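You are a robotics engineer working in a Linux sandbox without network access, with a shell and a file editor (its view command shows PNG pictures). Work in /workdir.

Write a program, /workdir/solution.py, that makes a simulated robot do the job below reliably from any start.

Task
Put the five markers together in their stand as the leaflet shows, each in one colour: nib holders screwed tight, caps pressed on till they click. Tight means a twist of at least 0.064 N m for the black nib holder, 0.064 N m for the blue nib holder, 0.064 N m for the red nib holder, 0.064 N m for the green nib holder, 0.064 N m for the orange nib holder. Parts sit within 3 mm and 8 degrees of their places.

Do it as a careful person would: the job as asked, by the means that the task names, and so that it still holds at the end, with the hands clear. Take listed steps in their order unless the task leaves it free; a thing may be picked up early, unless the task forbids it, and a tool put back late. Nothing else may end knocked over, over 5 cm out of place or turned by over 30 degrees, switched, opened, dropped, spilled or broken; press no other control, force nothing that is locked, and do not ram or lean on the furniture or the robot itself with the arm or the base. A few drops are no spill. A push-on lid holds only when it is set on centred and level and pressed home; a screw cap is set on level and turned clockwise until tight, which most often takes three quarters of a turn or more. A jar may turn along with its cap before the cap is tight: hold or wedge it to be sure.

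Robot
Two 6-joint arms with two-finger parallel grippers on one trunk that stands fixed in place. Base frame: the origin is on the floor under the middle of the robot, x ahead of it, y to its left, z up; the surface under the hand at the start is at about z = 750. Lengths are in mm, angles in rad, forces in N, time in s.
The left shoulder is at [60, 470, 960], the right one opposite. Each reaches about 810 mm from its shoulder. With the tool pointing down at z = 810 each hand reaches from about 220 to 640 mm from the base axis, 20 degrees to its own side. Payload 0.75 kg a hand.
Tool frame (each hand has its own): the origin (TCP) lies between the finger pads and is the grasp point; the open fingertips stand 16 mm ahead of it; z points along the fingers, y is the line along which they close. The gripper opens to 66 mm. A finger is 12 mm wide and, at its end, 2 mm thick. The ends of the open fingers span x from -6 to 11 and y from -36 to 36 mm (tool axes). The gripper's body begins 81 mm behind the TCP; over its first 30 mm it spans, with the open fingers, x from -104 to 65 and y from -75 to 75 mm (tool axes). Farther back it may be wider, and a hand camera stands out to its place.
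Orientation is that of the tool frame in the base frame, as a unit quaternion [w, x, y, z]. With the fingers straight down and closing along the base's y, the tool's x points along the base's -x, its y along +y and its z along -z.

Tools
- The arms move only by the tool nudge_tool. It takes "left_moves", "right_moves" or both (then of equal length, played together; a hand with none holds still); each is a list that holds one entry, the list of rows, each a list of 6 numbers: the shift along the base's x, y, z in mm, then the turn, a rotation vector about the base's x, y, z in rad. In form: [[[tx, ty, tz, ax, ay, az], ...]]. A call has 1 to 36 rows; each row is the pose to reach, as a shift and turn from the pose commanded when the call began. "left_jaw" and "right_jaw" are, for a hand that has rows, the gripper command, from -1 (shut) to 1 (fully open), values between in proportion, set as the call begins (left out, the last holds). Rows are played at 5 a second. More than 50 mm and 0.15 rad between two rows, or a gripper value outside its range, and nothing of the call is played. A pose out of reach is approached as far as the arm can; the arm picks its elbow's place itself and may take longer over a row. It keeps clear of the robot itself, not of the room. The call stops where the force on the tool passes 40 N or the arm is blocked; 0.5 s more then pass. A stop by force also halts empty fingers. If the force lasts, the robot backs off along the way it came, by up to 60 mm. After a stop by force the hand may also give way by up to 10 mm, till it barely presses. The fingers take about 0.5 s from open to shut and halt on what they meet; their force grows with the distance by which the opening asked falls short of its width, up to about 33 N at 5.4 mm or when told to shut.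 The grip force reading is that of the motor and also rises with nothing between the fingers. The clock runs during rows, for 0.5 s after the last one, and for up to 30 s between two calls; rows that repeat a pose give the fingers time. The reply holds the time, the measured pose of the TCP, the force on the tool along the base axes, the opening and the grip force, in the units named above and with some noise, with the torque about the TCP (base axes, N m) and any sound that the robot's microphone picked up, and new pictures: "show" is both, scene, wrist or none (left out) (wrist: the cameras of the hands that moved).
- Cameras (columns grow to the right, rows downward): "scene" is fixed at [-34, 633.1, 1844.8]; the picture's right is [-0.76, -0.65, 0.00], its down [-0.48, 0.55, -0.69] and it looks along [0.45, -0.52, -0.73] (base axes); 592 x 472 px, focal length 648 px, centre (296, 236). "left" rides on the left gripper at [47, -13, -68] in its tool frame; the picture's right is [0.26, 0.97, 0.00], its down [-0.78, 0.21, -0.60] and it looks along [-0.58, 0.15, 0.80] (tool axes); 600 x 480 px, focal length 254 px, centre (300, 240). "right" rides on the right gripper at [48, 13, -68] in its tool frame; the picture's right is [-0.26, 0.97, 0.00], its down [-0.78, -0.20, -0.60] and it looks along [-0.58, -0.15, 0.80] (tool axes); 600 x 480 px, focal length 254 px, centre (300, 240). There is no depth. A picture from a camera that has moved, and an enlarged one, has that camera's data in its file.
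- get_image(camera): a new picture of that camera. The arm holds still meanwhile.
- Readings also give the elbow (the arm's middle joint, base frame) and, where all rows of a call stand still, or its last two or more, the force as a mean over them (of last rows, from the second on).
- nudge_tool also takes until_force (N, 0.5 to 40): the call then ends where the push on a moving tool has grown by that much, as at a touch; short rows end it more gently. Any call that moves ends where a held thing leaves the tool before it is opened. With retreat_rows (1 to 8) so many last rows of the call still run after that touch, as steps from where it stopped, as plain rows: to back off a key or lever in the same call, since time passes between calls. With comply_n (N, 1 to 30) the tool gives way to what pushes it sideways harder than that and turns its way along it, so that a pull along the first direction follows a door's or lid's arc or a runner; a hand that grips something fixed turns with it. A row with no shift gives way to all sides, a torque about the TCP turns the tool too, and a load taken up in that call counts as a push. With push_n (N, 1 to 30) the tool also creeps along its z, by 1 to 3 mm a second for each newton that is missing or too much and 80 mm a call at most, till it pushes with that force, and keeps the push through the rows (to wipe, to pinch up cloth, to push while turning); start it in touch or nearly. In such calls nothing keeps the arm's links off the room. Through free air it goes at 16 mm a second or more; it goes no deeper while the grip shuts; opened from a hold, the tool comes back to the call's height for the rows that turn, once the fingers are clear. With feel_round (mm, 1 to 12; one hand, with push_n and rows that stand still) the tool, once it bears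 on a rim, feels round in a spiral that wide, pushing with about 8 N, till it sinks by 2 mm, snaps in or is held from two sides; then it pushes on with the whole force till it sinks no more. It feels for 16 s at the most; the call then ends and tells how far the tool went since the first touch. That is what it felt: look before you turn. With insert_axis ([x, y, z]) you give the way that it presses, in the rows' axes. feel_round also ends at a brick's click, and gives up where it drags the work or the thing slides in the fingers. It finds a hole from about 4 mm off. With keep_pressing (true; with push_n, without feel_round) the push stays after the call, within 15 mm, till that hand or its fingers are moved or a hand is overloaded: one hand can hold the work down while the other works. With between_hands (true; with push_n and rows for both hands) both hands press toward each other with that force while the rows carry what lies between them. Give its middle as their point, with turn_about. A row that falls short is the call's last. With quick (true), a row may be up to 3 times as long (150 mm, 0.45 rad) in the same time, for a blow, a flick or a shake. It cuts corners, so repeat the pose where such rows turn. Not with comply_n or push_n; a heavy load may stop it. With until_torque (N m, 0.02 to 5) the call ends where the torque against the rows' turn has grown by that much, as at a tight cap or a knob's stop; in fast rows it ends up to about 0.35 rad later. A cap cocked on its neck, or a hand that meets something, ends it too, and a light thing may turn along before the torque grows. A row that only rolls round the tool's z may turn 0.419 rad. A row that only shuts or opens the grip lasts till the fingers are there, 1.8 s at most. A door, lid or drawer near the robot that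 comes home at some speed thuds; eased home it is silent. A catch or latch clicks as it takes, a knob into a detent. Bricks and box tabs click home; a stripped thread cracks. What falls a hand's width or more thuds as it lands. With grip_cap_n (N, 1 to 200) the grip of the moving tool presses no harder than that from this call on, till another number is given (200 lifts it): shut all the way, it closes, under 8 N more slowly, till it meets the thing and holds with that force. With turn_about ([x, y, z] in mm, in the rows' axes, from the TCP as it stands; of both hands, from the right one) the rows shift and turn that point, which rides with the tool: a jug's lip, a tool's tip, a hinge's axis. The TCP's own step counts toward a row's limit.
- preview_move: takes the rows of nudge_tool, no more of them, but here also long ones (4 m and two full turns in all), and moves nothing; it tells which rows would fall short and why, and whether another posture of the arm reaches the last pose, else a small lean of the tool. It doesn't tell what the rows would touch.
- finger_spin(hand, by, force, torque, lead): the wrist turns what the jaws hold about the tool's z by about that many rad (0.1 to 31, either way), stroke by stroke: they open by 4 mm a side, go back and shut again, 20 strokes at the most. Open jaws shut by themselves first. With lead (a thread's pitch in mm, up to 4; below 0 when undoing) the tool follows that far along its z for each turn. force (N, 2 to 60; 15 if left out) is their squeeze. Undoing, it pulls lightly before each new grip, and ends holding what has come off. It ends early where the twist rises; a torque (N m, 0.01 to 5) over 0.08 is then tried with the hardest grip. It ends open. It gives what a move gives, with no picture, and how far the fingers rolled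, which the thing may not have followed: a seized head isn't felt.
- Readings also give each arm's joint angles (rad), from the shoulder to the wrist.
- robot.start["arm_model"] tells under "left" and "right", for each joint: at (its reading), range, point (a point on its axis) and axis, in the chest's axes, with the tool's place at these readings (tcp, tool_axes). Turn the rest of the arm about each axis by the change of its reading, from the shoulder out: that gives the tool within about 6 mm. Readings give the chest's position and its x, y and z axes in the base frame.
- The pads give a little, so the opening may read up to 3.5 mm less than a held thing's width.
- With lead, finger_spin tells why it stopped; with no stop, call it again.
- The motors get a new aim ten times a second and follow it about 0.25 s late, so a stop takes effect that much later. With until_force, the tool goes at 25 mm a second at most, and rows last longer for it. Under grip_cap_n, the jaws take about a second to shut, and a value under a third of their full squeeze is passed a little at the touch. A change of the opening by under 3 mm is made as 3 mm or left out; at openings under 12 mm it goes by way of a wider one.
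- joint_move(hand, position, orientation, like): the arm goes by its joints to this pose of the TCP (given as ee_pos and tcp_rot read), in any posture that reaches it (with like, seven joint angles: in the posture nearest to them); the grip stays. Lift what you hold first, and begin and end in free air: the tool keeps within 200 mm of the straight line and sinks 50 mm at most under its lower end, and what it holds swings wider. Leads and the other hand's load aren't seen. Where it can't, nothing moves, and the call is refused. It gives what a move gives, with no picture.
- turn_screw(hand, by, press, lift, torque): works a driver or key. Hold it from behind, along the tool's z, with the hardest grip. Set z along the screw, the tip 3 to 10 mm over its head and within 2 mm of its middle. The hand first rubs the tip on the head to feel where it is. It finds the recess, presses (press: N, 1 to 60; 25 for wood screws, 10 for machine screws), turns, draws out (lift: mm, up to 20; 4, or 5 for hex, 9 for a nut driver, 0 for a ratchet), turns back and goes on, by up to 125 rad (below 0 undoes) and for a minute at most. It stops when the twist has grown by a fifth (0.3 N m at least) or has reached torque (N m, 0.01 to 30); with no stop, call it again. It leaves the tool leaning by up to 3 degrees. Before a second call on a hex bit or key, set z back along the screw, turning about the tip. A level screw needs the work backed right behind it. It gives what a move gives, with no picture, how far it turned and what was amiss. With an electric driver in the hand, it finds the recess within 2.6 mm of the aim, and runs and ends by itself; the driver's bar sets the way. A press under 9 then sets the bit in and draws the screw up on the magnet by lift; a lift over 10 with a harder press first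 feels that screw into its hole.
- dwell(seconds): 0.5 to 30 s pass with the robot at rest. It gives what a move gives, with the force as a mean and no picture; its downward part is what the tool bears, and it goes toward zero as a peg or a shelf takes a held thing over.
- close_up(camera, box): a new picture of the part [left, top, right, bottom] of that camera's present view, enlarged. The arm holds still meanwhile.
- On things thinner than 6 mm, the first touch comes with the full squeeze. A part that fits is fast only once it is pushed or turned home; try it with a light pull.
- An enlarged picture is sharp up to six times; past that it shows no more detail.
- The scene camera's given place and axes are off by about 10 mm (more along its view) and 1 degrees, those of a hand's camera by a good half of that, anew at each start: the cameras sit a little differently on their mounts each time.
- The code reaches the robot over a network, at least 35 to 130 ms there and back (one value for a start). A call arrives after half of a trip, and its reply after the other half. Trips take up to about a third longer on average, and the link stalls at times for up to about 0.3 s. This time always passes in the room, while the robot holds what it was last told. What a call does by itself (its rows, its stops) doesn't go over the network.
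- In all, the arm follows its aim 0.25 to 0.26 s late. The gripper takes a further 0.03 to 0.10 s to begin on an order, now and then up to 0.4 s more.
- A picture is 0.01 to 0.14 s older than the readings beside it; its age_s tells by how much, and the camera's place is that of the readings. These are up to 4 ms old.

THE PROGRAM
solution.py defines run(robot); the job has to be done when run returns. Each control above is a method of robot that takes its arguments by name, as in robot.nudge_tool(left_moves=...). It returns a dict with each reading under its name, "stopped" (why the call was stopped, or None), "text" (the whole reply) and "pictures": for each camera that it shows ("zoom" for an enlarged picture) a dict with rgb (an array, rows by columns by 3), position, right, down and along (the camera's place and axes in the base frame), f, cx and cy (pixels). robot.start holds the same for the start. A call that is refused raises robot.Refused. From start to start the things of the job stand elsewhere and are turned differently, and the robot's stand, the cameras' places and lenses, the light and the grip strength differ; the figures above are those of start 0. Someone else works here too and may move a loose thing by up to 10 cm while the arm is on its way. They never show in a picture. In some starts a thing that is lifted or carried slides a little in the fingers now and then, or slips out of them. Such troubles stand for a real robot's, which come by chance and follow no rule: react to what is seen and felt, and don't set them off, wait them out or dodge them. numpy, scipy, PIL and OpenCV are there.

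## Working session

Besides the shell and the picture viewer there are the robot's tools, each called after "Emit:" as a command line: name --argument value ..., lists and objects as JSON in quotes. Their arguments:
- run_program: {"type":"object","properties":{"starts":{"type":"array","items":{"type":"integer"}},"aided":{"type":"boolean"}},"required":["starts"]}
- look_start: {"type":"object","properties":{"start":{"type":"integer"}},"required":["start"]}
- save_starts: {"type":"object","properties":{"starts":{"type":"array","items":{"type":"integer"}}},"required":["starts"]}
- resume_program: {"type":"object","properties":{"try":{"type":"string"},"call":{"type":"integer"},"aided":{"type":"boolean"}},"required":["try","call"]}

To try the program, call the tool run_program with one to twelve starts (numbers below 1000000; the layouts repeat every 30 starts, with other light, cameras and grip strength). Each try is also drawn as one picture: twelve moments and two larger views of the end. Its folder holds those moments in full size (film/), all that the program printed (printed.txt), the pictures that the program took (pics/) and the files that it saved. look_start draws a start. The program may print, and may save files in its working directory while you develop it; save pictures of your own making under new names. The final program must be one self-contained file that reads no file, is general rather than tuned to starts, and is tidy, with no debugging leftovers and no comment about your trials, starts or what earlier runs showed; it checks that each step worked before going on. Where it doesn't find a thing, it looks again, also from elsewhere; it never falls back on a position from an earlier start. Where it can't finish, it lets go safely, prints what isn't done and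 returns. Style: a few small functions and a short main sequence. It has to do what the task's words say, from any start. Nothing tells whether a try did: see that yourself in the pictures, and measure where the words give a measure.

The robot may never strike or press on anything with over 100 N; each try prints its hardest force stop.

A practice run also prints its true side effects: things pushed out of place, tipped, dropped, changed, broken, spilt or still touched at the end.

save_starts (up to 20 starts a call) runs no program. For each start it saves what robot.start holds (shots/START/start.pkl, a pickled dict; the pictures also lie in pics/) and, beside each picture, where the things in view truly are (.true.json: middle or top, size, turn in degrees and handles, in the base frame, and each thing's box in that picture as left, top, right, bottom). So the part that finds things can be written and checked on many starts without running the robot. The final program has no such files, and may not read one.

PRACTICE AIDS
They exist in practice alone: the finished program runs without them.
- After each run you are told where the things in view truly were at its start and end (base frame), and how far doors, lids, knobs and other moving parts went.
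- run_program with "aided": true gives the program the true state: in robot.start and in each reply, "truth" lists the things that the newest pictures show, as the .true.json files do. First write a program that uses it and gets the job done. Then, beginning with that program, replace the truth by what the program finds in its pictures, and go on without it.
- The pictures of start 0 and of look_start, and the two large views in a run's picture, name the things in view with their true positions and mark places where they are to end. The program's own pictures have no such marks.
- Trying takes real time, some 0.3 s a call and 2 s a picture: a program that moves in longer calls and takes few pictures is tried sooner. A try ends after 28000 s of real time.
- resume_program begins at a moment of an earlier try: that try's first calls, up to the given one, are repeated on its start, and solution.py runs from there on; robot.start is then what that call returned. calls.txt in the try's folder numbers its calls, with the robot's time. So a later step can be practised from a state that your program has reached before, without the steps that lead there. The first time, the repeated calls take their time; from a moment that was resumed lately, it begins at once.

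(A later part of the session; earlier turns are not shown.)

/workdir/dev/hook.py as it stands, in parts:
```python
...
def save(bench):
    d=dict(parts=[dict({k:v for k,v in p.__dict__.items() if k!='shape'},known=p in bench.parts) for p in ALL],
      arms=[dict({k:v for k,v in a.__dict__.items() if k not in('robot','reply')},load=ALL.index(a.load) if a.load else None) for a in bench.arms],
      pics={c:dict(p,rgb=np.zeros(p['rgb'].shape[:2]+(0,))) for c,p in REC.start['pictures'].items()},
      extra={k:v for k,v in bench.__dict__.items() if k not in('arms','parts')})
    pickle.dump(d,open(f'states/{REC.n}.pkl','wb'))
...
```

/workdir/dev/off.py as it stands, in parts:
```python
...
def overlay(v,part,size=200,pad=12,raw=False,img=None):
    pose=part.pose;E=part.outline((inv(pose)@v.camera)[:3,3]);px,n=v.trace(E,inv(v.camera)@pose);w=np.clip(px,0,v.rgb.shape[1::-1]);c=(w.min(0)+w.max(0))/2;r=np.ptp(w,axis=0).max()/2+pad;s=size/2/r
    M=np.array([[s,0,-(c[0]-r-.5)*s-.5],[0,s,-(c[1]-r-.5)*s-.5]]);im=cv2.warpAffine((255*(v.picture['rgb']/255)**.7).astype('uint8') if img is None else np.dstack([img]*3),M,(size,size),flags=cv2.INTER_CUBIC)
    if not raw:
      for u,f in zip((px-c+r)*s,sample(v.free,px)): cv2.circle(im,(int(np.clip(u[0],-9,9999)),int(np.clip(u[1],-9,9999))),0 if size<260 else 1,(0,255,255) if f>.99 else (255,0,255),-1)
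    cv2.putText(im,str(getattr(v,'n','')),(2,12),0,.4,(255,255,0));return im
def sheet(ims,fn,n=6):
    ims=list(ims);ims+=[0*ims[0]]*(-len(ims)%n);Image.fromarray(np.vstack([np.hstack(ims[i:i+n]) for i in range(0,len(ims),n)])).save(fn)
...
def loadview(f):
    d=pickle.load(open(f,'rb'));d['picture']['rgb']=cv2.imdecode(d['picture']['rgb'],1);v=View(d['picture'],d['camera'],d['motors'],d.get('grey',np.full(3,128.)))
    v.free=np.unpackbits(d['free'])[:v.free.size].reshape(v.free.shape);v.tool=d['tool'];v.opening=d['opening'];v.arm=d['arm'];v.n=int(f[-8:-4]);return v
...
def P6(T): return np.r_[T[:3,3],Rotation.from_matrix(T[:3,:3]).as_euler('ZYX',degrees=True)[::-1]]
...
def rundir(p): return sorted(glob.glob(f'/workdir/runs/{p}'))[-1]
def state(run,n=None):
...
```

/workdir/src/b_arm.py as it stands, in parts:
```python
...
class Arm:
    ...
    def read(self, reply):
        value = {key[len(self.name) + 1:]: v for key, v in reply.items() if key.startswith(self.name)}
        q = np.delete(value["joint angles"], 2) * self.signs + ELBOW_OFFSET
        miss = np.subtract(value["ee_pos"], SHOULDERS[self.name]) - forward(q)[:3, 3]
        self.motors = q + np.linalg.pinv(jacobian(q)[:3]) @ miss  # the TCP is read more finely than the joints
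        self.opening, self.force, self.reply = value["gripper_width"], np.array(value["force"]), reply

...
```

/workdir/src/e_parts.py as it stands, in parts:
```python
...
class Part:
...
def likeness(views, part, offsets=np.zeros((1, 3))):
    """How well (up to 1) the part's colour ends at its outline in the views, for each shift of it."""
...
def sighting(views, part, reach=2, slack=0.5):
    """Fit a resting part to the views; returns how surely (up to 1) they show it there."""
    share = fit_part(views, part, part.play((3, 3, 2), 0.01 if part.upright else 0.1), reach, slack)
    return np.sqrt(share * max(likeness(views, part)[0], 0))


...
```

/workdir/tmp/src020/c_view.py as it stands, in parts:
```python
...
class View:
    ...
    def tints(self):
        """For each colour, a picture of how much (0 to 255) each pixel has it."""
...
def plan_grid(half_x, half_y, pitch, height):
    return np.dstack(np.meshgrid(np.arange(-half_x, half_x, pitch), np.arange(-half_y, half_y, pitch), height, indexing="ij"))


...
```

```bash
cd /workdir && cat src/f_bench.py dev/hook.py
```

```text
# ---------------------------------------------------------------- the bench: what stands where, and how to get round it

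LEAFLET = shift((168, 20, 0)) @ turn(Y, 24 * DEG) @ shift(50 * X), 50, 215, 315  # it leans back behind the stand
TRUNK = 400, 900, 100  # the robot's body; its front is 140 mm ahead of the shoulders
TABLE = plan_grid(280, 480, 40, 25).reshape(-1, 3) + (20, 20, 0)  # where parts may be
SIGHT = turn(X, 27 * DEG)  # from a hand camera's axis to the middle of what the fingers leave free


def box_distance(points, pose, half_x, half_y, height):
    beyond = abs(apply(inv(pose), points) - height / 2 * Z) - (half_x, half_y, height / 2)
    return norm(np.maximum(beyond, 0), axis=-1) + np.minimum(beyond.max(-1), 0)


def pointing(heading, tilt):
    """The tool tilted from straight down toward a heading, its camera underneath."""
    return turn(Z, heading) @ turn(Y, np.pi - tilt)


def in_sight(cameras, points):
    """For each hand camera's pose, which points it shows clear of the fingers."""
    seen = apply(inv(cameras), points)
    return (abs(seen[..., :2] + (0, 0.52) * seen[..., 2:]) < (1.0, 0.33) * seen[..., 2:]).all(-1)


class Bench:
    """All poses are in the frame of the stand as it was first seen, with the table at z = 0."""

    def __init__(self, robot):
        self.arms = [Arm(robot, name) for name in SHOULDERS]
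        self.stand, self.sockets = np.eye(4), {}
        self.boxes = [LEAFLET]
        self.floor = 100.0  # kept above until the parts have been found
        self.parts = []  # those whose place is known
        self.random = np.random.default_rng(0)

    def other(self, arm):
        return self.arms[arm is self.arms[0]]

    def nearest(self, point):
        return min(self.arms, key=lambda arm: norm(point - arm.shoulder))

    def socket(self, part, heights):
        return self.stand @ shift((0, self.sockets[part.colour], heights[part.kind]))

    def in_stand(self, part):
        return part.upright and norm((self.socket(part, HOME) - part.pose)[:3, 3]) < 11

    def gaps(self, points, ignore):
        """How far points are from the nearest thing on the table."""
        boxes = self.boxes + [(self.stand, *BLOCK), (self.stand, *BASE)]
        gaps = np.min([box_distance(points, *box) for box in boxes], axis=0)
        for part in self.parts:
            if part not in ignore:
                near = abs(points - part.middle).max(-1) < 120
                gaps[near] = np.minimum(gaps[near], part.shape.distance(apply(inv(part.pose), points[near])))
        return gaps

    def clearance(self, arm, middles, radii, ignore):
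        """For each row of an arm's balls, the least gap (mm) to the table, the things on it and the robot's body."""
        to_table = middles[..., 2] - self.floor + np.where(radii > 0, -5, 10)
        to_trunk = box_distance(middles, shift((arm.shoulder[0] + 140 - TRUNK[0]) * X), *TRUNK)
        return (np.min([self.gaps(middles, ignore), to_table, to_trunk], axis=0) - radii).min(-1)

    def gaps_to_other(self, arm, points):
        other = self.other(arm)
        middles, radii = other.balls(other.joints, other.opening, loaded=False)
        return (cdist(points.reshape(-1, 3), middles) - radii).min(1).reshape(points.shape[:-1])

    def room(self, arm, q, opening):
        """For each row of joints, the arm's gap to the things and its gap, less a margin, to the other arm."""
        middles, radii = arm.balls(q, opening or arm.opening)
        return self.clearance(arm, middles, radii, [arm.load]), (self.gaps_to_other(arm, middles) - radii).min(-1) - 25

    def route(self, arm, goal, opening):
        """A path to the given joints, raised and drawn in as far as is needed, and by how much it is too tight."""
        start, routes = arm.joints, []
        for lift, fold in sorted(itertools.product((0, 0.08, 0.16, 0.25, 0.4, 0.6), (0, 0.5)), key=sum):
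            up, inward = np.array([0, -lift, 0, 0, 0, 0]), np.array([0, -0.7 * fold, fold, 0, 0, 0])
            corners = start, start + up, (start + goal) / 2 + up + inward, goal + up, goal
            path = np.vstack([np.linspace(a, b, row_count(a, b, 40) + 1)[1:] for a, b in zip(corners, corners[1:])])
            fine = np.linspace([start, *path[:-1]], path, 3, axis=1).reshape(-1, 6)
            gaps, tips = np.array(self.room(arm, fine, opening)), arm.tool_at(fine)[:, :3, 3]
            wanted = np.min([gaps[:, [end]] - 1 + 0.15 * norm(tips - tips[end], axis=1) for end in (0, -1)], axis=0)
            routes.append((path, (np.clip(wanted, [[-99], [0]], 25) - gaps).max()))
            if routes[-1][1] <= 0:
                break
        return min(routes, key=lambda route: route[1])

    def go(self, arm, tool, opening=None):
        """Take an arm to a tool pose, sending the other one away if the way is tight."""
        path, tight = self.route(arm, arm.joints_for(tool), opening)
        if tight > 0:
            self.park(self.other(arm))
            path, _ = self.route(arm, arm.joints_for(tool), opening)
        arm.travel(path, opening=opening)

    def park(self, arm):
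        parked = backward(shift((240, -90 * arm.side, 60)) @ pointing(0, 0)) + arm.errors[:6]
        if abs(arm.joints - parked).max() > 0.1:
            arm.travel(self.route(arm, parked, None)[0])

    def viewpoints(self, arm, aims, nearest, farthest, count=20000):
        """Rows of joints from which the hand's camera faces one of the aims, and the camera's poses there."""
        heading, tilt, roll, distance = self.random.uniform((-np.pi, 0, -np.pi, nearest),
                                                            (np.pi, 80 * DEG, np.pi, farthest), (count, 4)).T
        cameras = (shift(self.random.choice(aims, count)) @ pointing(heading, tilt) @ turn(Z, roll)
                   @ shift(np.outer(-distance, Z)) @ inv(SIGHT))
        q = arm.joints_for(cameras @ inv(moved(arm.mount, arm.errors[9:])))
        good = (joint_room(q) > 0.1) & (q[:, 2] > 0.6)
        return q[good], cameras[good]

    def views_of(self, arm, points, nearest, farthest):
        """The viewpoints that take in all the points."""
        q, cameras = self.viewpoints(arm, [points.mean(0)], nearest, farthest)
        good = in_sight(cameras, points).all(1)
        return q[good], cameras[good]

    def blocked(self, arm, eyes, points):
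        """For each eye, how much (0 to 1) the things and the other arm are in the way of seeing its point."""
        passed = points + unit(eyes - points) * np.arange(35, 150, 12)[:, None, None]
        return ramp(np.minimum(self.gaps(passed, []), self.gaps_to_other(arm, passed)).min(0), 16, 2)

    def go_to_best(self, arm, options, costs):
        """Go to the cheapest of the given joints that leaves room round the arm; says whether there was one."""
        for batch in np.array_split(options[np.argsort(costs)], len(options) // 100 + 1) if len(options) else ():
            for q in batch[np.min(self.room(arm, batch, FULL_OPENING), axis=0) > 25][:5]:
                path, tight = self.route(arm, q, FULL_OPENING)
                if tight < 5:
                    arm.travel(path, opening=FULL_OPENING)
                    return True
        return False


# ---------------------------------------------------------------- looking round

def calibrate(bench, arm):
    """Find the arm's errors from pictures of the stand taken in unlike postures; returns the pictures."""
    views, seen, tried = [], [], []
    for _ in range(24):
        aim = bench.random.uniform(-1, 1, 3) * (80, 200, 0) if tried and not views else 0
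        options, cameras = bench.views_of(arm, box_corners(*BLOCK) + aim, *((170, 280) if views else (280, 340)))
        eyes = cameras[:, :3, 3]
        costs = 4 * np.maximum(eyes[:, 0] + 20, 0) + np.maximum(170 - eyes[:, 2], 0)
        if views:
            costs -= 20 * cdist(options, tried + arm.errors[:6], w=(4, 4, 4, 1, 2, 1)).min(1)
        else:
            costs -= 200 * abs(cameras[:, 1, 0]) + eyes[:, 2]
        bench.go_to_best(arm, options, costs)
        tried.append(arm.motors)
        view = arm.look()
        share, stand = spot_stand(view, bench.stand)
        if share > 0.65:
            views.append(view)
            seen.append(stand)
            solve_arm(arm, views, seen)
        if len(views) == 8:
            arm.grey[:] = table_colour(views)
            return views
    raise Trouble("the stand was not found")


def look_over(bench, points, count):
    """Up to `count` pictures from each hand that show its share of the points from above and from unlike sides."""
    views = []
    for arm in bench.arms:
        own = np.array([point for point in points if bench.nearest(point) is arm])
        if len(own) < len(points) / 4:
            continue
        bench.park(bench.other(arm))
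        options, cameras = (rows[:700] for rows in bench.viewpoints(arm, own, 200, 340))
        worth = view_worth(bench, cameras, own)
        sights = unit(cameras[:, None, :3, 3] - own)
        for _ in range(count):
            bench.go_to_best(arm, options, worth.sum(1) * (0.03 * abs(options - arm.joints).sum(1) - 1))
            views.append(arm.look())
            alike = (sights * unit(views[-1].camera[:3, 3] - own)).sum(2)
            worth *= 1 - view_worth(bench, views[-1].camera[None], own) * (0.4 + 0.6 * ramp(alike, 0.7, 1))
    return views


def view_worth(bench, cameras, points):
    """How well (0 to 1) each camera pose shows each point."""
    rays = cameras[:, None, :3, 3] - points
    worth = in_sight(cameras, points) * ramp(norm(rays, axis=2), 520, 260) * ramp(unit(rays)[..., 2], 0.3, 0.7)
    passed = (points + unit(rays) * np.array([40, 80, 160])[:, None, None, None])[:, worth > 0]
    worth[worth > 0] *= bench.gaps(passed, []).min(0) > 0
    return worth


def look_closely(bench, points, count, steepness=0.75):
    """Enlarged pictures of some points from unlike sides."""
    views, middle = [], points.mean(0)
    arm = bench.nearest(middle)
    bench.park(bench.other(arm))
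    options, cameras = bench.views_of(arm, points, 130, 330)
    eyes = cameras[:, :3, 3]
    sights = unit(eyes - middle)
    costs = (3 * abs(sights[:, 2] - steepness) + norm(eyes - middle, axis=1) / 200 + ramp(eyes[:, 0], 120, 220)
             + 2 * bench.blocked(arm, eyes, middle))
    for _ in range(count):
        if not bench.go_to_best(arm, options, costs + 0.15 * abs(options - arm.joints).sum(1)):
            raise Trouble("there is no place to look from")
        views.append(arm.look(points))
        costs += 4 * ramp(sights @ unit(views[-1].camera[:3, 3] - middle), 0.4, 1) ** 2
    return views


def inspect(bench, part):
    """Look closely at where a part is thought to be, and see which way round it is; says whether it is there."""
    views, poses = look_closely(bench, part.surround, 3), [part.pose]
    if part.kind in ("cap", "cartridge") or not part.upright:
        poses.append(part.pose @ shift(COLOURED_LENGTH[part.kind] * Z) @ turn(X, np.pi))
    trials = [Part(part.kind, part.colour, pose) for pose in poses]
    scores = [sighting(views, trial, 3) for trial in trials]
    part.pose = trials[np.argmax(scores)].pose
    return max(scores) > SURE


def recognise(bench, part, views):
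    """Find a part in the views and make sure of it; says whether it was found."""
    tried = []
    for _, found in candidates(views, part.kind, part.colour, bench.parts):
        if len(tried) < 3 and all(norm(found.middle - middle) > 10 for middle in tried):
            tried.append(found.middle)
            if inspect(bench, found):
                part.pose = found.pose
                bench.parts.append(part)
                return True
    return False


def survey(bench, parts):
    """Calibrate the arms, look the table over and note where the parts are."""
    views, bench.parts = [], []
    for arm in bench.arms:
        bench.park(bench.other(arm))
        arm.errors[6:9] = bench.other(arm).errors[6:9]
        views += calibrate(bench, arm)
    bench.sockets = socket_colours(views)
    views += look_over(bench, TABLE[TABLE[:, 0] > -190], 12)
    for part in parts:
        for score, found in candidates(views, part.kind, part.colour, bench.parts)[:1]:
            if score > SURE and found.upright:
                part.pose = found.pose
                bench.parts.append(part)
    for part in parts:
        if part not in bench.parts:
            recognise(bench, part, views)
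    feet = np.array([part.pose[:3, 3] for part in bench.parts if part.shape.length > 60 and 3 < part.pose[2, 3] < 8])
    if len(feet):
        low, high = feet.min(0)[:2] - (25, 35), feet.max(0)[:2] + (25, 35)
        bench.boxes.append((shift((*(low + high) / 2, 0)), *(high - low) / 2, 25))  # the tray that they stand in
    bench.floor = 0


def find_stand(bench):
    """See where the stand is now; what is in it has gone with it."""
    arm = min(bench.arms, key=lambda arm: (arm.load is not None, norm(arm.shoulder)))
    bench.park(bench.other(arm))
    options, cameras = bench.views_of(arm, apply(bench.stand, box_corners(*BASE)), 240, 340)
    for _ in range(3):
        bench.go_to_best(arm, options, bench.random.uniform(0, 80, len(options)) - cameras[:, 2, 3])
        view = arm.look()
        share, seen = spot_stand(view, bench.stand)
        if share > 0.45:
            stand = moved(np.eye(4), step_between(np.eye(4), view.camera @ seen) * (1, 1, 0, 0, 0, 1))
            for part in filter(bench.in_stand, bench.parts):
                part.pose = stand @ inv(bench.stand) @ part.pose
            bench.stand = stand
            return


def height_over_place(bench, part):
    """Look at a part's place in the stand; returns how far above it the part sits, or None if it is not there."""
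    barrel = Part("barrel", part.colour, None)
    barrel.pose, part.pose = bench.socket(barrel, HOME), bench.socket(part, HOME)
    views = look_closely(bench, np.vstack([part.surround, barrel.surround]).clip((-np.inf, -np.inf, 45)), 2, 0.55)
    under = Stand(bench.stand) if part.kind == "barrel" else barrel
    home = inv(under.pose) @ part.pose
    fit_part(views, under, under.play((0.5, 0.5, 0.1), 0.02), 4, 1.5, align=True)
    trials = [Part(part.kind, part.colour, under.pose @ home @ shift(lift * Z)) for lift in (0, 4, 8)]
    shares = [fit_part(views, trial, trial.play((0.7, 0.7, 2), 0.02), 2) for trial in trials]
    part.pose = trials[np.argmax(shares)].pose
    return (part.pose - under.pose @ home)[2, 3] if max(shares) > 0.45 else None


def search(bench, part):
    """Look for a part, first where it was last and then farther and farther off."""
    last = part.middle[:2]
    if norm(last - bench.socket(part, HOME)[:2, 3]) < 25:
        find_stand(bench)
        if any(height_over_place(bench, part) is not None for _ in range(2)):
            bench.parts.append(part)
            return
    for reach, count in ((120, 4), (280, 7), (np.inf, 12)):
        if recognise(bench, part, look_over(bench, TABLE[norm(TABLE[:, :2] - last, axis=1) < reach], count)):
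            return
    raise Hopeless("it was not found")
# ---- dev only
import pickle,time,os,json,traceback,sys
np.set_printoptions(suppress=True,linewidth=200,precision=1)
LOGF=open('log.txt','w');QUIET=[0];ALL=[]
def log(*a):
    print(f'[{REC.n}]',*a,file=LOGF,flush=True)
class Rec:
    def __init__(s,robot,n):
        s.r=robot;s.start=robot.start;s.Refused=robot.Refused;s.n=n;s.f=open('calls.pkl','wb');s.t0=time.time();s.t=0;s.rec('start',{},robot.start)
    def rec(s,name,kw,r):
        d={k:v for k,v in r.items() if k!='pictures'};d['call']=(name,kw);d['wall']=time.time()-s.t0;d['n']=s.n
        pickle.dump(d,s.f);s.f.flush();s.last=r;s.t=r.get('time',s.t)
        if name!='start' and r.get('stopped') and 'torque' not in r['stopped']: log('! STOPPED',r['stopped'])
        if 'out of reach' in r['text']: log('! REACH',r['text'].split('can: ')[1].split(chr(10))[0])
        if name!='start' and r.get('heard'): log('heard',r['heard'])
    def __getattr__(s,name):
        def call(**kw):
            r=getattr(s.r,name)(**kw);s.n+=1;s.rec(name,kw,r)
            if s.t>LIMIT[1]: raise Enough
            return r
        return call
def hook(robot,n=0):
    global REC
    REC=Rec(robot,n);os.makedirs('views',exist_ok=True);os.makedirs('states',exist_ok=True);os.makedirs('fits',exist_ok=True);return REC
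def wrap(name,owner=None):
    def deco(f):
        g=getattr(owner,name) if owner else globals()[name]
        h=lambda *a,**k:f(g,*a,**k)
        setattr(owner,name,h) if owner else globals().__setitem__(name,h)
    return deco
def P6(T): return np.r_[T[:3,3],Rotation.from_matrix(T[:3,:3]).as_rotvec()/DEG]
def PZ(T): return f'{T[:3,3]}'+('' if T[2,2]>.99 else f' axis{T[:3,2]}')
def D6(a,b): return step_between(a,b)/np.repeat([1,DEG],3)
@wrap('look',Arm)
def _(g,self,*a,**k):
    v=g(self,*a,**k);v.n=REC.n
    pic=dict(v.picture);pic['rgb']=cv2.imencode('.jpg',np.ascontiguousarray(pic['rgb']),[1,97,7,0x111111])[1]
    pickle.dump(dict(picture=pic,camera=v.camera,motors=v.motors,free=np.packbits(v.free>0),tool=self.tool,opening=self.opening,arm=self.name,grey=self.grey),open(f'views/{REC.n:04d}.pkl','wb'));return v
@wrap('candidates')
def _(g,views,kind,colour,known):
    QUIET[0]+=1;t=time.process_time();r=g(views,kind,colour,known);QUIET[0]-=1
    log('cand',colour,kind,f'{time.process_time()-t:.0f}s',*[f'{s:.2f} {PZ(p.pose)}' for s,p in r[:1]]);return r
NF=[0]
@wrap('fit_part')
def _(g,views,part,*a,**k):
    p0=part.pose;C=[v.camera for v in views];r=g(views,part,*a,**k)
    if not QUIET[0]:
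        NF[0]+=1;who=sys._getframe(2).f_code.co_name
        pickle.dump(dict(n=[v.n for v in views],before=C,after=[v.camera for v in views],free=[cv2.imencode('.png',v.free)[1] for v in views],kind=getattr(part,'kind',None),colour=getattr(part,'colour',None),p0=p0,p1=part.pose,a=a,k=k,r=r,who=who),open(f'fits/{NF[0]:04d}.pkl','wb'))
        like=f' like {likeness(views,part)[0]:.2f}' if isinstance(part,Part) else ''
        log(f'  #{NF[0]}',who,f'{r:.2f}'+like,D6(p0,part.pose),*([(v.camera-c)[:3,3] for v,c in zip(views,C)] if k.get('align') else []))
    return r
@wrap('choose_grasp')
def _(g,b,p):
    a,h=g(b,p);T=p.pose@h;log(' grasp',a.name,'tilt',round(np.arccos(-h[2,2])/DEG*-np.sign(h[2,0])),'q',a.joints_for(T),'cost',awkwardness(DUP(b),a,p,p.pose,T[None]),PZ(p.pose));return a,h
def DUP(b):
    import copy;c=copy.copy(b);c.random=np.random.default_rng(1);return c
@wrap('choose_stop')
def _(g,b,a):
    P,f=g(b,a);T=P@inv(a.grip);log(' stop','final' if f else 'RELAY',PZ(P),'q',a.joints_for(T),'cost',awkwardness(DUP(b),a,a.load,P,T[None]),'open',a.opening);return P,f
@wrap('choose_stroke')
def _(g,b,p):
    a,h=g(b,p);log(' stroke',a.name,'tilt',round(np.arccos(-h[0,2,2])/DEG),'deg',7.5*(len(h)-1),'cost',awkwardness(DUP(b),a,p,p.pose,p.pose@h).max().round(1));return a,h
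@wrap('lower',Arm)
def _(g,a,tool,pt,*k):
    n=REC.n;r=g(a,tool,pt,*k);log('  lower',REC.n-n,(apply(a.tool,pt)-apply(tool,pt))[0],D6(tool,a.tool)[3:],'' if r else f'! BLOCKED {a.force}');return r
@wrap('travel',Arm)
def _(g,a,path,**k):
    t=a.tool;o=a.opening;g(a,path,**k)
    if 'until_torque' in k: log('   turn',apply(t,PINCH)[0]-apply(a.tool_at(path[0]),PINCH)[0],apply(a.tool,PINCH)[0]-apply(a.tool_at(path[0]),PINCH)[0],round(D6(t,a.tool)[5]),o,a.opening,f"TWIST {a.tool[:3,2]@a.reply[a.name+'_moment']:.2f}" if a.twisted else '')
@wrap('height_over_place')
def _(g,*a):
    r=g(*a);log('  gap',a[1],r);return r
@wrap('find_stand')
def _(g,b):
    g(b);log('! stand',P6(b.stand))
@wrap('spot_stand')
def _(g,*a):
    r=g(*a)
    if r[0]<.75: log('  spot',r[0])
    return r
@wrap('press')
def _(g,a,p):
    t=a.tool;n=REC.n;g(a,p);log('  press',REC.n-n,D6(t,a.tool),a.force,p.fast)
class Enough(BaseException): pass
NT=[0];LIMIT=[9,3600]
@wrap('recover')
def _(g,b):
    log('! TROUBLE',sys.exc_info()[1]);g(b);save(b);NT[0]+=1
    if NT[0]>=LIMIT[0]: raise Enough
@wrap('search')
def _(g,b,p):
    log('! search',p);g(b,p);log('! found',PZ(p.pose))
@wrap('fit_in')
def _(g,b,p):
    save(b);log('==',p,'t',round(REC.t),'wall',round(time.time()-REC.t0),'cpu',round(time.process_time()));g(b,p)
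    if not p.done: log('! FAILED',p)
@wrap('survey')
def _(g,b,r):
    ALL[:]=r;g(b,r);log('sockets',[int(y) for y in b.sockets.values()],'tray',[(x[0][:2,3],np.array(x[1:])) for x in b.boxes[1:]])
    if len(b.parts)<20: log('! missing',[p for p in r if p not in b.parts])
    return r
def save(bench):
    d=dict(parts=[dict({k:v for k,v in p.__dict__.items() if k!='shape'},known=p in bench.parts) for p in ALL],
      arms=[dict({k:v for k,v in a.__dict__.items() if k not in('robot','reply')},load=ALL.index(a.load) if a.load else None) for a in bench.arms],
      pics={c:dict(p,rgb=np.zeros(p['rgb'].shape[:2]+(0,))) for c,p in REC.start['pictures'].items()},
      extra={k:v for k,v in bench.__dict__.items() if k not in('arms','parts')})
    pickle.dump(d,open(f'states/{REC.n}.pkl','wb'))
def restore(robot,run,n):
    robot=hook(robot,n);d=pickle.load(open(f'/workdir/runs/{run}/states/{n}.pkl','rb'));robot.start=dict(robot.dwell(seconds=.5),pictures=d['pics']);b=Bench(robot);b.__dict__.update(d['extra'])
    for p in d['parts']:
        q=Part(p['kind'],p['colour'],p['pose']);q.__dict__.update(p);ALL.append(q)
        if p['known']: b.parts.append(q)
    for a,s in zip(b.arms,d['arms']):
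        a.__dict__.update(s);a.load=None if s['load'] is None else ALL[s['load']];a.read(robot.start)
    return b
@wrap('run')
def _(g,robot):
    with contextlib.suppress(Enough): g(hook(robot))
    log('== END t',round(REC.t),'wall',round(time.time()-REC.t0),'cpu',round(time.process_time()))
```

```bash
cd /workdir && cat dev/off.py dev/sub.py; cat sm lg sf sv; cat tmp/t1.py
```

```text
import glob,pickle,json,sys,time,os
from PIL import Image
for f in sorted(glob.glob('/workdir/src/*.py')): exec(compile(open(f).read(),f,'exec'))
np.set_printoptions(suppress=True,linewidth=200,precision=2)
def loadpic(f):
    j=json.load(open(f[:-4]+'.json')); j['rgb']=np.array(Image.open(f).convert('RGB')); return j
class Fake:
    def __init__(s,start): s.start=start
    def get_image(s,camera): return {'pictures':{camera:s.pic}}
def overlay(v,part,size=200,pad=12,raw=False,img=None):
    pose=part.pose;E=part.outline((inv(pose)@v.camera)[:3,3]);px,n=v.trace(E,inv(v.camera)@pose);w=np.clip(px,0,v.rgb.shape[1::-1]);c=(w.min(0)+w.max(0))/2;r=np.ptp(w,axis=0).max()/2+pad;s=size/2/r
    M=np.array([[s,0,-(c[0]-r-.5)*s-.5],[0,s,-(c[1]-r-.5)*s-.5]]);im=cv2.warpAffine((255*(v.picture['rgb']/255)**.7).astype('uint8') if img is None else np.dstack([img]*3),M,(size,size),flags=cv2.INTER_CUBIC)
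    if not raw:
      for u,f in zip((px-c+r)*s,sample(v.free,px)): cv2.circle(im,(int(np.clip(u[0],-9,9999)),int(np.clip(u[1],-9,9999))),0 if size<260 else 1,(0,255,255) if f>.99 else (255,0,255),-1)
    cv2.putText(im,str(getattr(v,'n','')),(2,12),0,.4,(255,255,0));return im
def sheet(ims,fn,n=6):
    ims=list(ims);ims+=[0*ims[0]]*(-len(ims)%n);Image.fromarray(np.vstack([np.hstack(ims[i:i+n]) for i in range(0,len(ims),n)])).save(fn)
def truth0(s):
    T={}
    for c in ('scene','left','right'):
        for t in json.load(open(f'/workdir/shots/{s%30}/pics/000_{c}.true.json'))['things']: T[t['name'].replace('ink ','').replace('marker ','')]=t
    return T
def calls(run):
    L=[];f=open(glob.glob(f'/workdir/runs/{run}')[0]+'/calls.pkl','rb')
    while 1:
        try: L.append(pickle.load(f))
        except EOFError: return L
def loadview(f):
    d=pickle.load(open(f,'rb'));d['picture']['rgb']=cv2.imdecode(d['picture']['rgb'],1);v=View(d['picture'],d['camera'],d['motors'],d.get('grey',np.full(3,128.)))
    v.free=np.unpackbits(d['free'])[:v.free.size].reshape(v.free.shape);v.tool=d['tool'];v.opening=d['opening'];v.arm=d['arm'];v.n=int(f[-8:-4]);return v
def loadviews(run): return [loadview(f) for f in sorted(glob.glob(f'/workdir/runs/{run}/views/*.pkl'))]
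def P6(T): return np.r_[T[:3,3],Rotation.from_matrix(T[:3,:3]).as_euler('ZYX',degrees=True)[::-1]]
def D6(a,b): return step_between(a,b)/np.repeat([1,DEG],3)
def plot(x,y,c=None,w=520,h=160,title=''):
    im=np.full((h,w,3),255,'uint8');x=np.array(x,float);y=np.array(y,float)
    fx=lambda v:int(40+(v-x.min())/(np.ptp(x)+1e-9)*(w-50));fy=lambda v:int(h-15-(v-y.min())/(np.ptp(y)+1e-9)*(h-25))
    def ticks(v):
        s=10**np.floor(np.log10(np.ptp(v)+1e-9));s=s*(.2 if np.ptp(v)/s<1.5 else .5 if np.ptp(v)/s<3.5 else 1);return np.arange(np.ceil(v.min()/s),v.max()/s)*s
    for t in ticks(y): cv2.line(im,(40,fy(t)),(w,fy(t)),(215,)*3);cv2.putText(im,f'{t:.4g}',(0,fy(t)+3),0,.35,(0,0,0))
    for t in ticks(x): cv2.line(im,(fx(t),0),(fx(t),h-12),(215,)*3);cv2.putText(im,f'{t:.4g}',(fx(t)-8,h-2),0,.35,(0,0,0))
    for i in range(len(x)): cv2.circle(im,(fx(x[i]),fy(y[i])),2,[(0,0,0),(230,0,0),(0,160,0),(230,140,0),(0,0,255)][int(c[i]) if c is not None else 0],-1)
    cv2.putText(im,title,(45,10),0,.4,(0,0,0));return im
def surveyviews(run):
    V=loadviews(run);C=pickle.load(open(f'/workdir/runs/{run}/cams.pkl','rb'));V=[v for v in V if v.n in C]
    for v in V: v.camera=C[v.n]
    for h in ('left','right'):
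        W=[v for v in V if v.arm==h];g=table_colour(W[:8])
        for v in W: v.grey=g
    return V
def origin(s): return np.array([565 if s%30==3 else 515,{0:-100,1:-100,6:-100,16:-100,4:-50,10:-50,7:50,12:50,14:100}.get(s%30,0),750.])
def truepart(s,name):
    t=truth0(s)[name];c,k=name.split(' ',1);P=shift(np.array(t['centre'])-origin(s))@turn(Z,t['yaw']*DEG)
    if t['tilt']>20: P=P@turn(X,-t['tilt']*DEG)
    return Part(k,c,P@shift(-Z*SHAPES[k].length/2))
def jointlog(run,name):
    "per call: n, time, motors, cartesian-accumulated aim (from first reading), joint torques, lead aim"
    C=calls(run);a=Arm.__new__(Arm);a.name=name;a.side=1 if name=='left' else -1;a.signs=np.array([-a.side,1,1,-a.side,1,-a.side]);out=[];cmd=None
    for c in C:
        if name+'_ee_pos' not in c: continue
        a.read(c)
        if cmd is None: cmd=forward(a.motors)
        rows=c['call'][1].get(name+'_moves');pre=cmd
        if rows: pre=moved(cmd,np.array(rows[0][max(-2,-len(rows[0]))]));cmd=moved(cmd,np.array(rows[0][-1]))
        if c.get('stopped') and name in c['stopped']: cmd=forward(a.motors)
        if name+' hand out of reach' in c['text']: cmd=forward(a.motors)
        tau=jacobian(a.motors).T@np.r_[c[name+'_force'],np.array(c[name+'_moment'])*1000]
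        out.append(dict(n=c['n'],t=c['time'],q=a.motors,aim=backward(cmd),lead=backward(pre),tau=tau,rows=len(rows[0]) if rows else 0,c=c))
    return out

def rundir(p): return sorted(glob.glob(f'/workdir/runs/{p}'))[-1]
def state(run,n=None):
    N=sorted(int(os.path.basename(f)[:-4]) for f in glob.glob(rundir(run)+'/states/*'));n=max([m for m in N if m<=(n or 0)] or N[:1])
    d=pickle.load(open(rundir(run)+f'/states/{n}.pkl','rb'));b=Bench.__new__(Bench);b.__dict__.update(d['extra']);b.parts=[];b.all=[];b.arms=[]
    for p in d['parts']:
        q=Part(p['kind'],p['colour'],p['pose']);q.__dict__.update(p);b.all.append(q)
        if p['known']: b.parts.append(q)
    for s in d['arms']:
        a=Arm.__new__(Arm);a.__dict__.update(s);a.load=None if s['load'] is None else b.all[s['load']];b.arms.append(a)
    return b
def benchviews(run,lo,hi):
    b=state(run,hi);V=[loadview(f) for f in sorted(glob.glob(rundir(run)+'/views/*.pkl')) if lo<=int(f[-8:-4])<=hi]
    for v in V: a=b.arms[v.arm=='right'];v.camera=a.camera(v.motors,a.errors);v.grey=a.grey
    return b,V
def sub(f,*pairs):
    s=open(f).read()
    for a,b in zip(pairs[::2],pairs[1::2]):
        assert a in s,(f,a); s=s.replace(a,b)
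    open(f,'w').write(s)
def between(f,a,b,new):
    s=open(f).read();i=s.index(a);j=s.index(b,i+1) if b else len(s);open(f,'w').write(s[:i]+new+s[j:])
#!/bin/bash
for d in /workdir/runs/${1}*; do echo "#### $(basename $d)"; sed -E 's/  +/ /g; s/([0-9]\.[0-9]{2})[0-9]+/\1/g; s/\[ /[/g' $d/log.txt | awk '/==/{h=$0; if($0~/END/) print; next} /!|thud/{if(h)print substr(h,1,index(h," t ")); h=""; print}' | cut -c1-${2:-120}; done
#!/bin/bash
d=$(ls -d /workdir/runs/${1}* | tail -1); sed -E 's/  +/ /g; s/([0-9]\.[0-9]{2})[0-9]+/\1/g; s/\[ /[/g' $d/log.txt
#!/usr/bin/env python
exec(open('/workdir/dev/off.py').read())
d=rundir(sys.argv[1]);ims=[]
for k in sys.argv[4:]:
    f=pickle.load(open(f'{d}/fits/{int(k):04d}.pkl','rb'))
    for n,c,fr in zip(f['n'],f['after'],f['free']):
        v=loadview(f'{d}/views/{n:04d}.pkl');v.camera=c;v.free=cv2.imdecode(fr,0);v.n=f"#{k} {n} {f['r']:.2f}"
        ims.append(overlay(v,Part(f['kind'],f['colour'],f['p1']) if f['kind'] else Stand(f['p1']),int(sys.argv[3]),40))
sheet(ims,'/workdir/tmp/m.png',int(sys.argv[2]))
#!/usr/bin/env python
exec(open('/workdir/dev/off.py').read())
d=sorted(glob.glob(f'/workdir/runs/{sys.argv[1]}*'))[-1];n=int(sys.argv[2]);w=int(sys.argv[3]);N=[]
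for a in sys.argv[4:]: N+=range(int(a.split('-')[0]),int(a.split('-')[-1])+1)
ims=[]
for f in sorted(glob.glob(d+'/views/*.pkl')):
    if N and int(f[-8:-4]) not in N: continue
    v=loadview(f);im=cv2.resize((255*(v.picture['rgb']/255)**.8).astype('uint8'),(w,w*4//5),interpolation=cv2.INTER_AREA);cv2.putText(im,f"{v.n} {v.arm[0]} f{v.picture['f']:.0f} {v.rgb.shape[1]}",(2,12),0,.4,(255,255,0));ims.append(im)
sheet(ims,'/workdir/tmp/m.png',n)
exec(open('/workdir/dev/off.py').read())
class Ideal:
    Refused=KeyError
def fake(b):
    def command(self,aims,opening=None,**k):
        self.aim=self.motors=np.array(aims)[-1]-self.errors[:6];self.opening=opening or self.opening;self.reply={'stopped':None}
    Arm.command=command
    class V: pass
    def look(self,around=None):
        v=V();v.camera=self.camera(self.motors,self.errors);return v
    Arm.look=look
if __name__=='__main__':
    b=state('020_start11');fake(b);P=b.parts;b.parts=[];b.floor=100;t=time.time()
    V=look_over(b,TABLE[TABLE[:,0]>-190],10);print(time.time()-t)
    w=view_worth(b,np.array([v.camera for v in V]),TABLE).sum(0).reshape(14,-1)
    for r in w[::-1]: print(''.join(str(min(9,int(round(x)))) for x in r[::-1]))
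    b.parts=P;p=truepart(11,'red nib holder');t=time.time();print([np.int32(v.camera[:3,3]-p.middle) for v in look_closely(b,p.surround,3)],time.time()-t)
```

```bash
cd /workdir && ./lg 022_start8 | sed -n '/== orange cartridge/,$p' | head -40; ./lg 022_start2 | grep -B4 'TROUBLE it is not'; ./lg 022_start13 | grep -B4 'TROUBLE it is not'
```

```text
[596] == orange cartridge t 1065 wall 1001 cpu 49
[596] grasp left tilt 70 q [-0.9 1. 1.3 1.1 1.6 -2.4] cost [1.2] [-58.7 260.9 3.4]
[600] #102 sighting 0.47 like 0.00 [0.8 0.3 -0.3 0. 0. -0. ]
[600] ! TROUBLE it is not where it was
[603] ! search orange cartridge
[615] cand orange cartridge 0s 0.67 [-57.7 260.4 3.5]
[624] #103 sighting 0.90 like 0.80 [-0.5 -0.2 -0.3 -0.1 0.2 -0. ]
[624] #104 sighting 0.41 like 0.47 [-0.2 0.2 0.7 -0.2 0.5 -0. ]
[624] ! found [-58.2 260.2 3.1]
[624] grasp left tilt 70 q [-0.9 1. 1.3 1.1 1.6 -2.4] cost [1.2] [-58.2 260.2 3.1]
[627] #105 sighting 0.67 like 0.00 [0.3 0.9 -0.2 0. 0. -0. ]
[627] ! TROUBLE it is not where it was
[630] ! search orange cartridge
[642] cand orange cartridge 0s 0.67 [-57.9 261. 3.3]
[651] #106 sighting 0.91 like 0.80 [-0.4 -0.3 -0.2 -0.2 0.3 0. ]
[651] #107 sighting 0.41 like 0.48 [0. -0.2 1.8 -0.1 0.2 -0. ]
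[651] ! found [-58.3 260.6 3.1]
[651] grasp left tilt 70 q [-0.9 1. 1.3 1.1 1.6 -2.4] cost [1.2] [-58.3 260.6 3.1]
[654] #108 sighting 0.47 like 0.00 [0.2 0.5 -0.2 0. -0. -0. ]
[654] ! TROUBLE it is not where it was
[657] ! search orange cartridge
[669] cand orange cartridge 0s 0.67 [-57.9 260.1 3.6]
[678] #109 sighting 0.84 like 0.81 [-0.1 0.2 -0.5 0. -0.1 0. ]
[678] #110 sighting 0.43 like 0.47 [-0.3 0.2 1.5 -0. -0.1 0. ]
[678] ! found [-58. 260.3 3. ]
[678] grasp left tilt 70 q [-0.9 1. 1.3 1.1 1.6 -2.4] cost [1.2] [-58. 260.3 3. ]
[681] #111 sighting 0.57 like 0.00 [0.2 0.6 0. 0. 0. 0. ]
[681] ! TROUBLE it is not where it was
[684] ! search orange cartridge
[696] cand orange cartridge 0s 0.68 [-57.6 260.7 3.1]
[705] #112 sighting 0.82 like 0.80 [-0.3 -0.3 0.2 -0.1 0.3 -0. ]
[705] #113 sighting 0.36 like 0.49 [0.1 0. 4.7 -0.3 0.1 -0. ]
[705] ! found [-58. 260.4 3.3]
[705] grasp left tilt 70 q [-0.9 1. 1.3 1.1 1.6 -2.4] cost [1.2] [-58. 260.4 3.3]
[708] #114 sighting 0.57 like 0.00 [-0.1 0.6 -0.1 0. 0. 0. ]
[708] ! TROUBLE it is not where it was
[711] ! search orange cartridge
[723] cand orange cartridge 0s 0.73 [-58.3 261.1 3.3]
[732] #115 sighting 0.92 like 0.81 [0.3 -0.9 0. -0.4 -0.4 0. ]
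[732] #116 sighting 0.41 like 0.49 [-0.4 -0.2 4.3 -0.5 -0.5 0. ]
[512] gap blue cartridge 0.04
[512] == green cartridge t 928 wall 949 cpu 45
[512] grasp left tilt 47 q [-0.1 0.8 1.4 -1. 1. 2.1] cost [0.9] [-5.2 260.7 4.6]
[516] #103 sighting 0.54 like 0.21 [-1.6 4.9 2. -0.1 0.1 -0. ]
[516] ! TROUBLE it is not where it was
--
[630] gap black cartridge -0.20
[630] == orange cartridge t 1120 wall 1151 cpu 52
[630] grasp left tilt 70 q [-0.9 1.1 1.3 1.1 1.6 -2.4] cost [1.3] [-57.6 260.3 4.7]
[633] #122 sighting 0.43 like 0.00 [1.2 0.9 0.6 -0. 0. -0. ]
[633] ! TROUBLE it is not where it was
[586] gap black cartridge 0.02
[586] == orange cartridge t 1033 wall 1085 cpu 77
[586] grasp left tilt 70 q [-0.9 1. 1.3 1.1 1.6 -2.4] cost [1.2] [-58.8 259.4 3.6]
[590] #98 sighting 0.73 like 0.00 [2. 0.7 -0.1 0.1 0.1 -0. ]
[590] ! TROUBLE it is not where it was
--
[1427] gap black cap -0.21
[1427] == orange cap t 2609 wall 3063 cpu 111
[1427] grasp right tilt 33 q [0.2 1.1 1. -0.5 0.6 0.9] cost [0.8] [160. -404.8 0.4]
[1430] #196 sighting 0.00 like 0.00 [0. 0. 0. -0. 0. 0.]
[1430] ! TROUBLE it is not where it was
```

```bash
cd /workdir && ./sv 022_start8 3 400 600 627 618 && cp tmp/m.png tmp/a.png && ./sv 022_start2 3 400 516 633 && cp tmp/m.png tmp/b.png && python - <<'E'
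from PIL import Image
import numpy as np
Image.fromarray(np.vstack([np.array(Image.open(f'/workdir/tmp/{x}.png')) for x in 'ab'])).save('/workdir/tmp/m.png')
E
```

```text
(no output)
```

View /workdir/tmp/m.png

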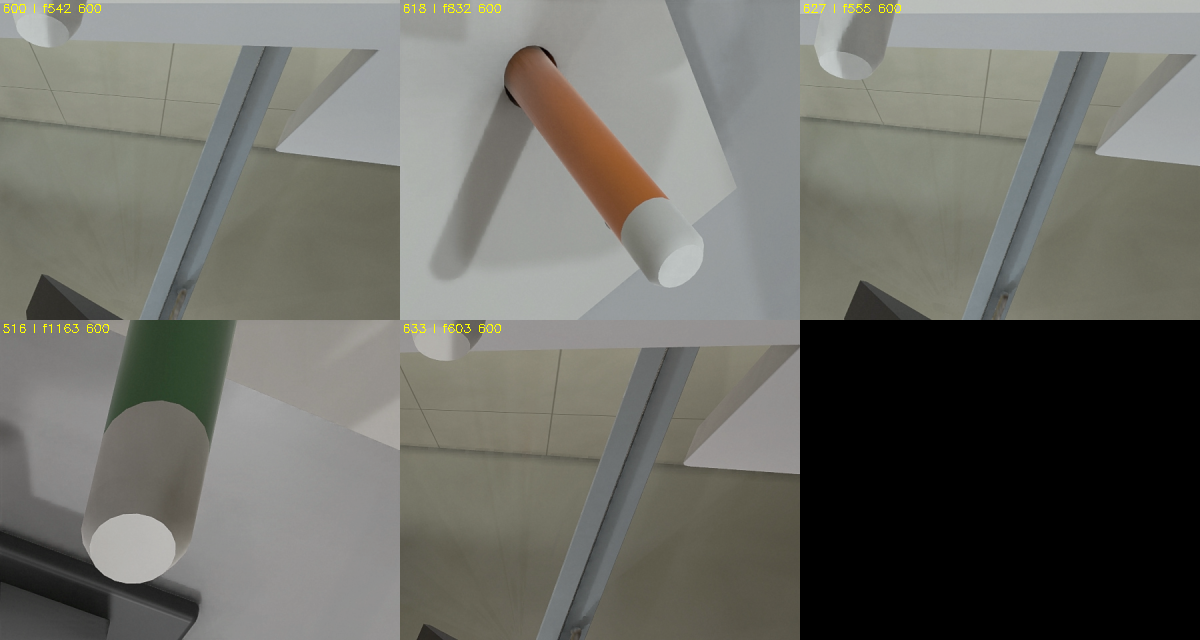

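```bash
cd /workdir && cat > tmp/u1.py <<'E'
exec(open('/workdir/dev/off.py').read())
def loadfit(run,k):
    d=rundir(run);f=pickle.load(open(f'{d}/fits/{int(k):04d}.pkl','rb'));V=[]
    for n,c,fr in zip(f['n'],f['before'],f['free']):
        v=loadview(f'{d}/views/{n:04d}.pkl');v.camera=c;v.free=cv2.imdecode(fr,0);V.append(v)
    return f,V
f,V=loadfit('022_start2',103);b=state('022_start2',512);p=[p for p in b.all if str(p)=='green cartridge'][0]
print(P6(p.pose),P6(f['p0']),P6(f['p1']))
o=plan_grid(8,8,2,0).reshape(-1,3);print(likeness(V,p,o).reshape(8,8))
v=V[0];q=Part(p.kind,p.colour,f['p1'])
sheet([overlay(v,p,400),overlay(v,q,400),overlay(v,p,400,img=v.tints['green'])],'tmp/m.png',3)
print(sighting(V,p,3,.01),P6(p.pose))
E
python tmp/u1.py; ./lg 022_start2 | sed -n '/== green cartridge/,/== /p'
```

```text
[ -5.16 260.66   4.63  -0.04  -0.23   0.  ] [ -3.16 254.66   4.63  -0.04  -0.23   0.  ] [ -4.76 259.59   6.59  -0.13  -0.1   -0.  ]
[[ 0.    0.04  0.03  0.03 -0.02 -0.    0.    0.  ]
 [ 0.    0.    0.03  0.    0.    0.01  0.    0.  ]
 [ 0.    0.    0.03  0.02  0.01 -0.    0.    0.  ]
 [ 0.   -0.03  0.01  0.02  0.02  0.03  0.   -0.07]
 [ 0.    0.    0.01  0.19  0.17  0.03 -0.   -0.  ]
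 [ 0.2   0.24  0.13  0.06  0.07 -0.02 -0.01 -0.01]
 [-0.03 -0.    0.   -0.01  0.03  0.03 -0.04  0.  ]
 [ 0.    0.    0.    0.03  0.01  0.02  0.02  0.02]]
0.6578112113304815 [ -4.84 259.96   5.17  -0.06  -0.1   -0.  ]
[512] == green cartridge t 928 wall 949 cpu 45
[512] grasp left tilt 47 q [-0.1 0.8 1.4 -1. 1. 2.1] cost [0.9] [-5.2 260.7 4.6]
[516] #103 sighting 0.54 like 0.21 [-1.6 4.9 2. -0.1 0.1 -0. ]
[516] ! TROUBLE it is not where it was
[519] ! search green cartridge
[532] cand green cartridge 0s 0.66 [-4.3 260.7 4.8]
[541] #104 sighting 0.88 like 0.69 [-0.6 0.2 -0.1 0. 0.3 -0. ]
[541] #105 sighting 0.42 like 0.35 [-0.2 0.2 3.3 0. 0.2 -0. ]
[541] ! found [-4.8 260.8 4.8]
[541] grasp left tilt 54 q [-0.1 0.8 1.6 -1.3 0.9 2.2] cost [1.1] [-4.8 260.8 4.8]
[544] #106 sighting 0.92 like 0.42 [0.1 1. 0.4 -0. -0.1 0. ]
[547] #107 sighting 0.95 like 0.65 [0.2 -0.3 -0.1 -0.2 -0.1 0. ]
[553] lower 5 [-0.2 0.2 0.5] [0. -0. 0.] 
[555] stop final [0. -58. 38.] q [-1. 1.1 0.9 0.9 0.4 -1.1] cost [1.3] open 10.4
[561] #108 fit_mouth 0.65 like 0.51 [-0.1 0.3 -0. 0.3 0.1 -0.9] [0. 0. 0.] [-0. -0.9 0.3]
[561] #109 fit_load 0.82 like 0.82 [-1.8 0.2 0.1 -0.4 0.3 0. ]
[567] lower 5 [0.1 0.1 0.3] [0.2 0.3 0.3] 
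[568] lower 1 [-0.1 0. 0.7] [0.3 0.5 0.4] 
[574] lower 6 [-0.2 0.2 -0.1] [0.4 0.5 0.7] 
[584] #110 height_over_place 0.61 like 0.68 [0.4 0.1 -0. -0. -0.3 -0.4] [0. -1.1 1. ] [-1. 0. 1.2]
[584] #111 height_over_place 0.57 like 0.32 [-0.1 0. 0. -0.4 0. -0. ]
[584] #112 height_over_place 0.33 like 0.00 [0. -0. 0.3 -0.4 0.1 -0. ]
[584] #113 height_over_place 0.17 like 0.01 [0.7 -0.3 -0.1 -0.6 -0.5 -0. ]
[584] gap green cartridge 0.02
[584] == black cartridge t 1048 wall 1069 cpu 49
```

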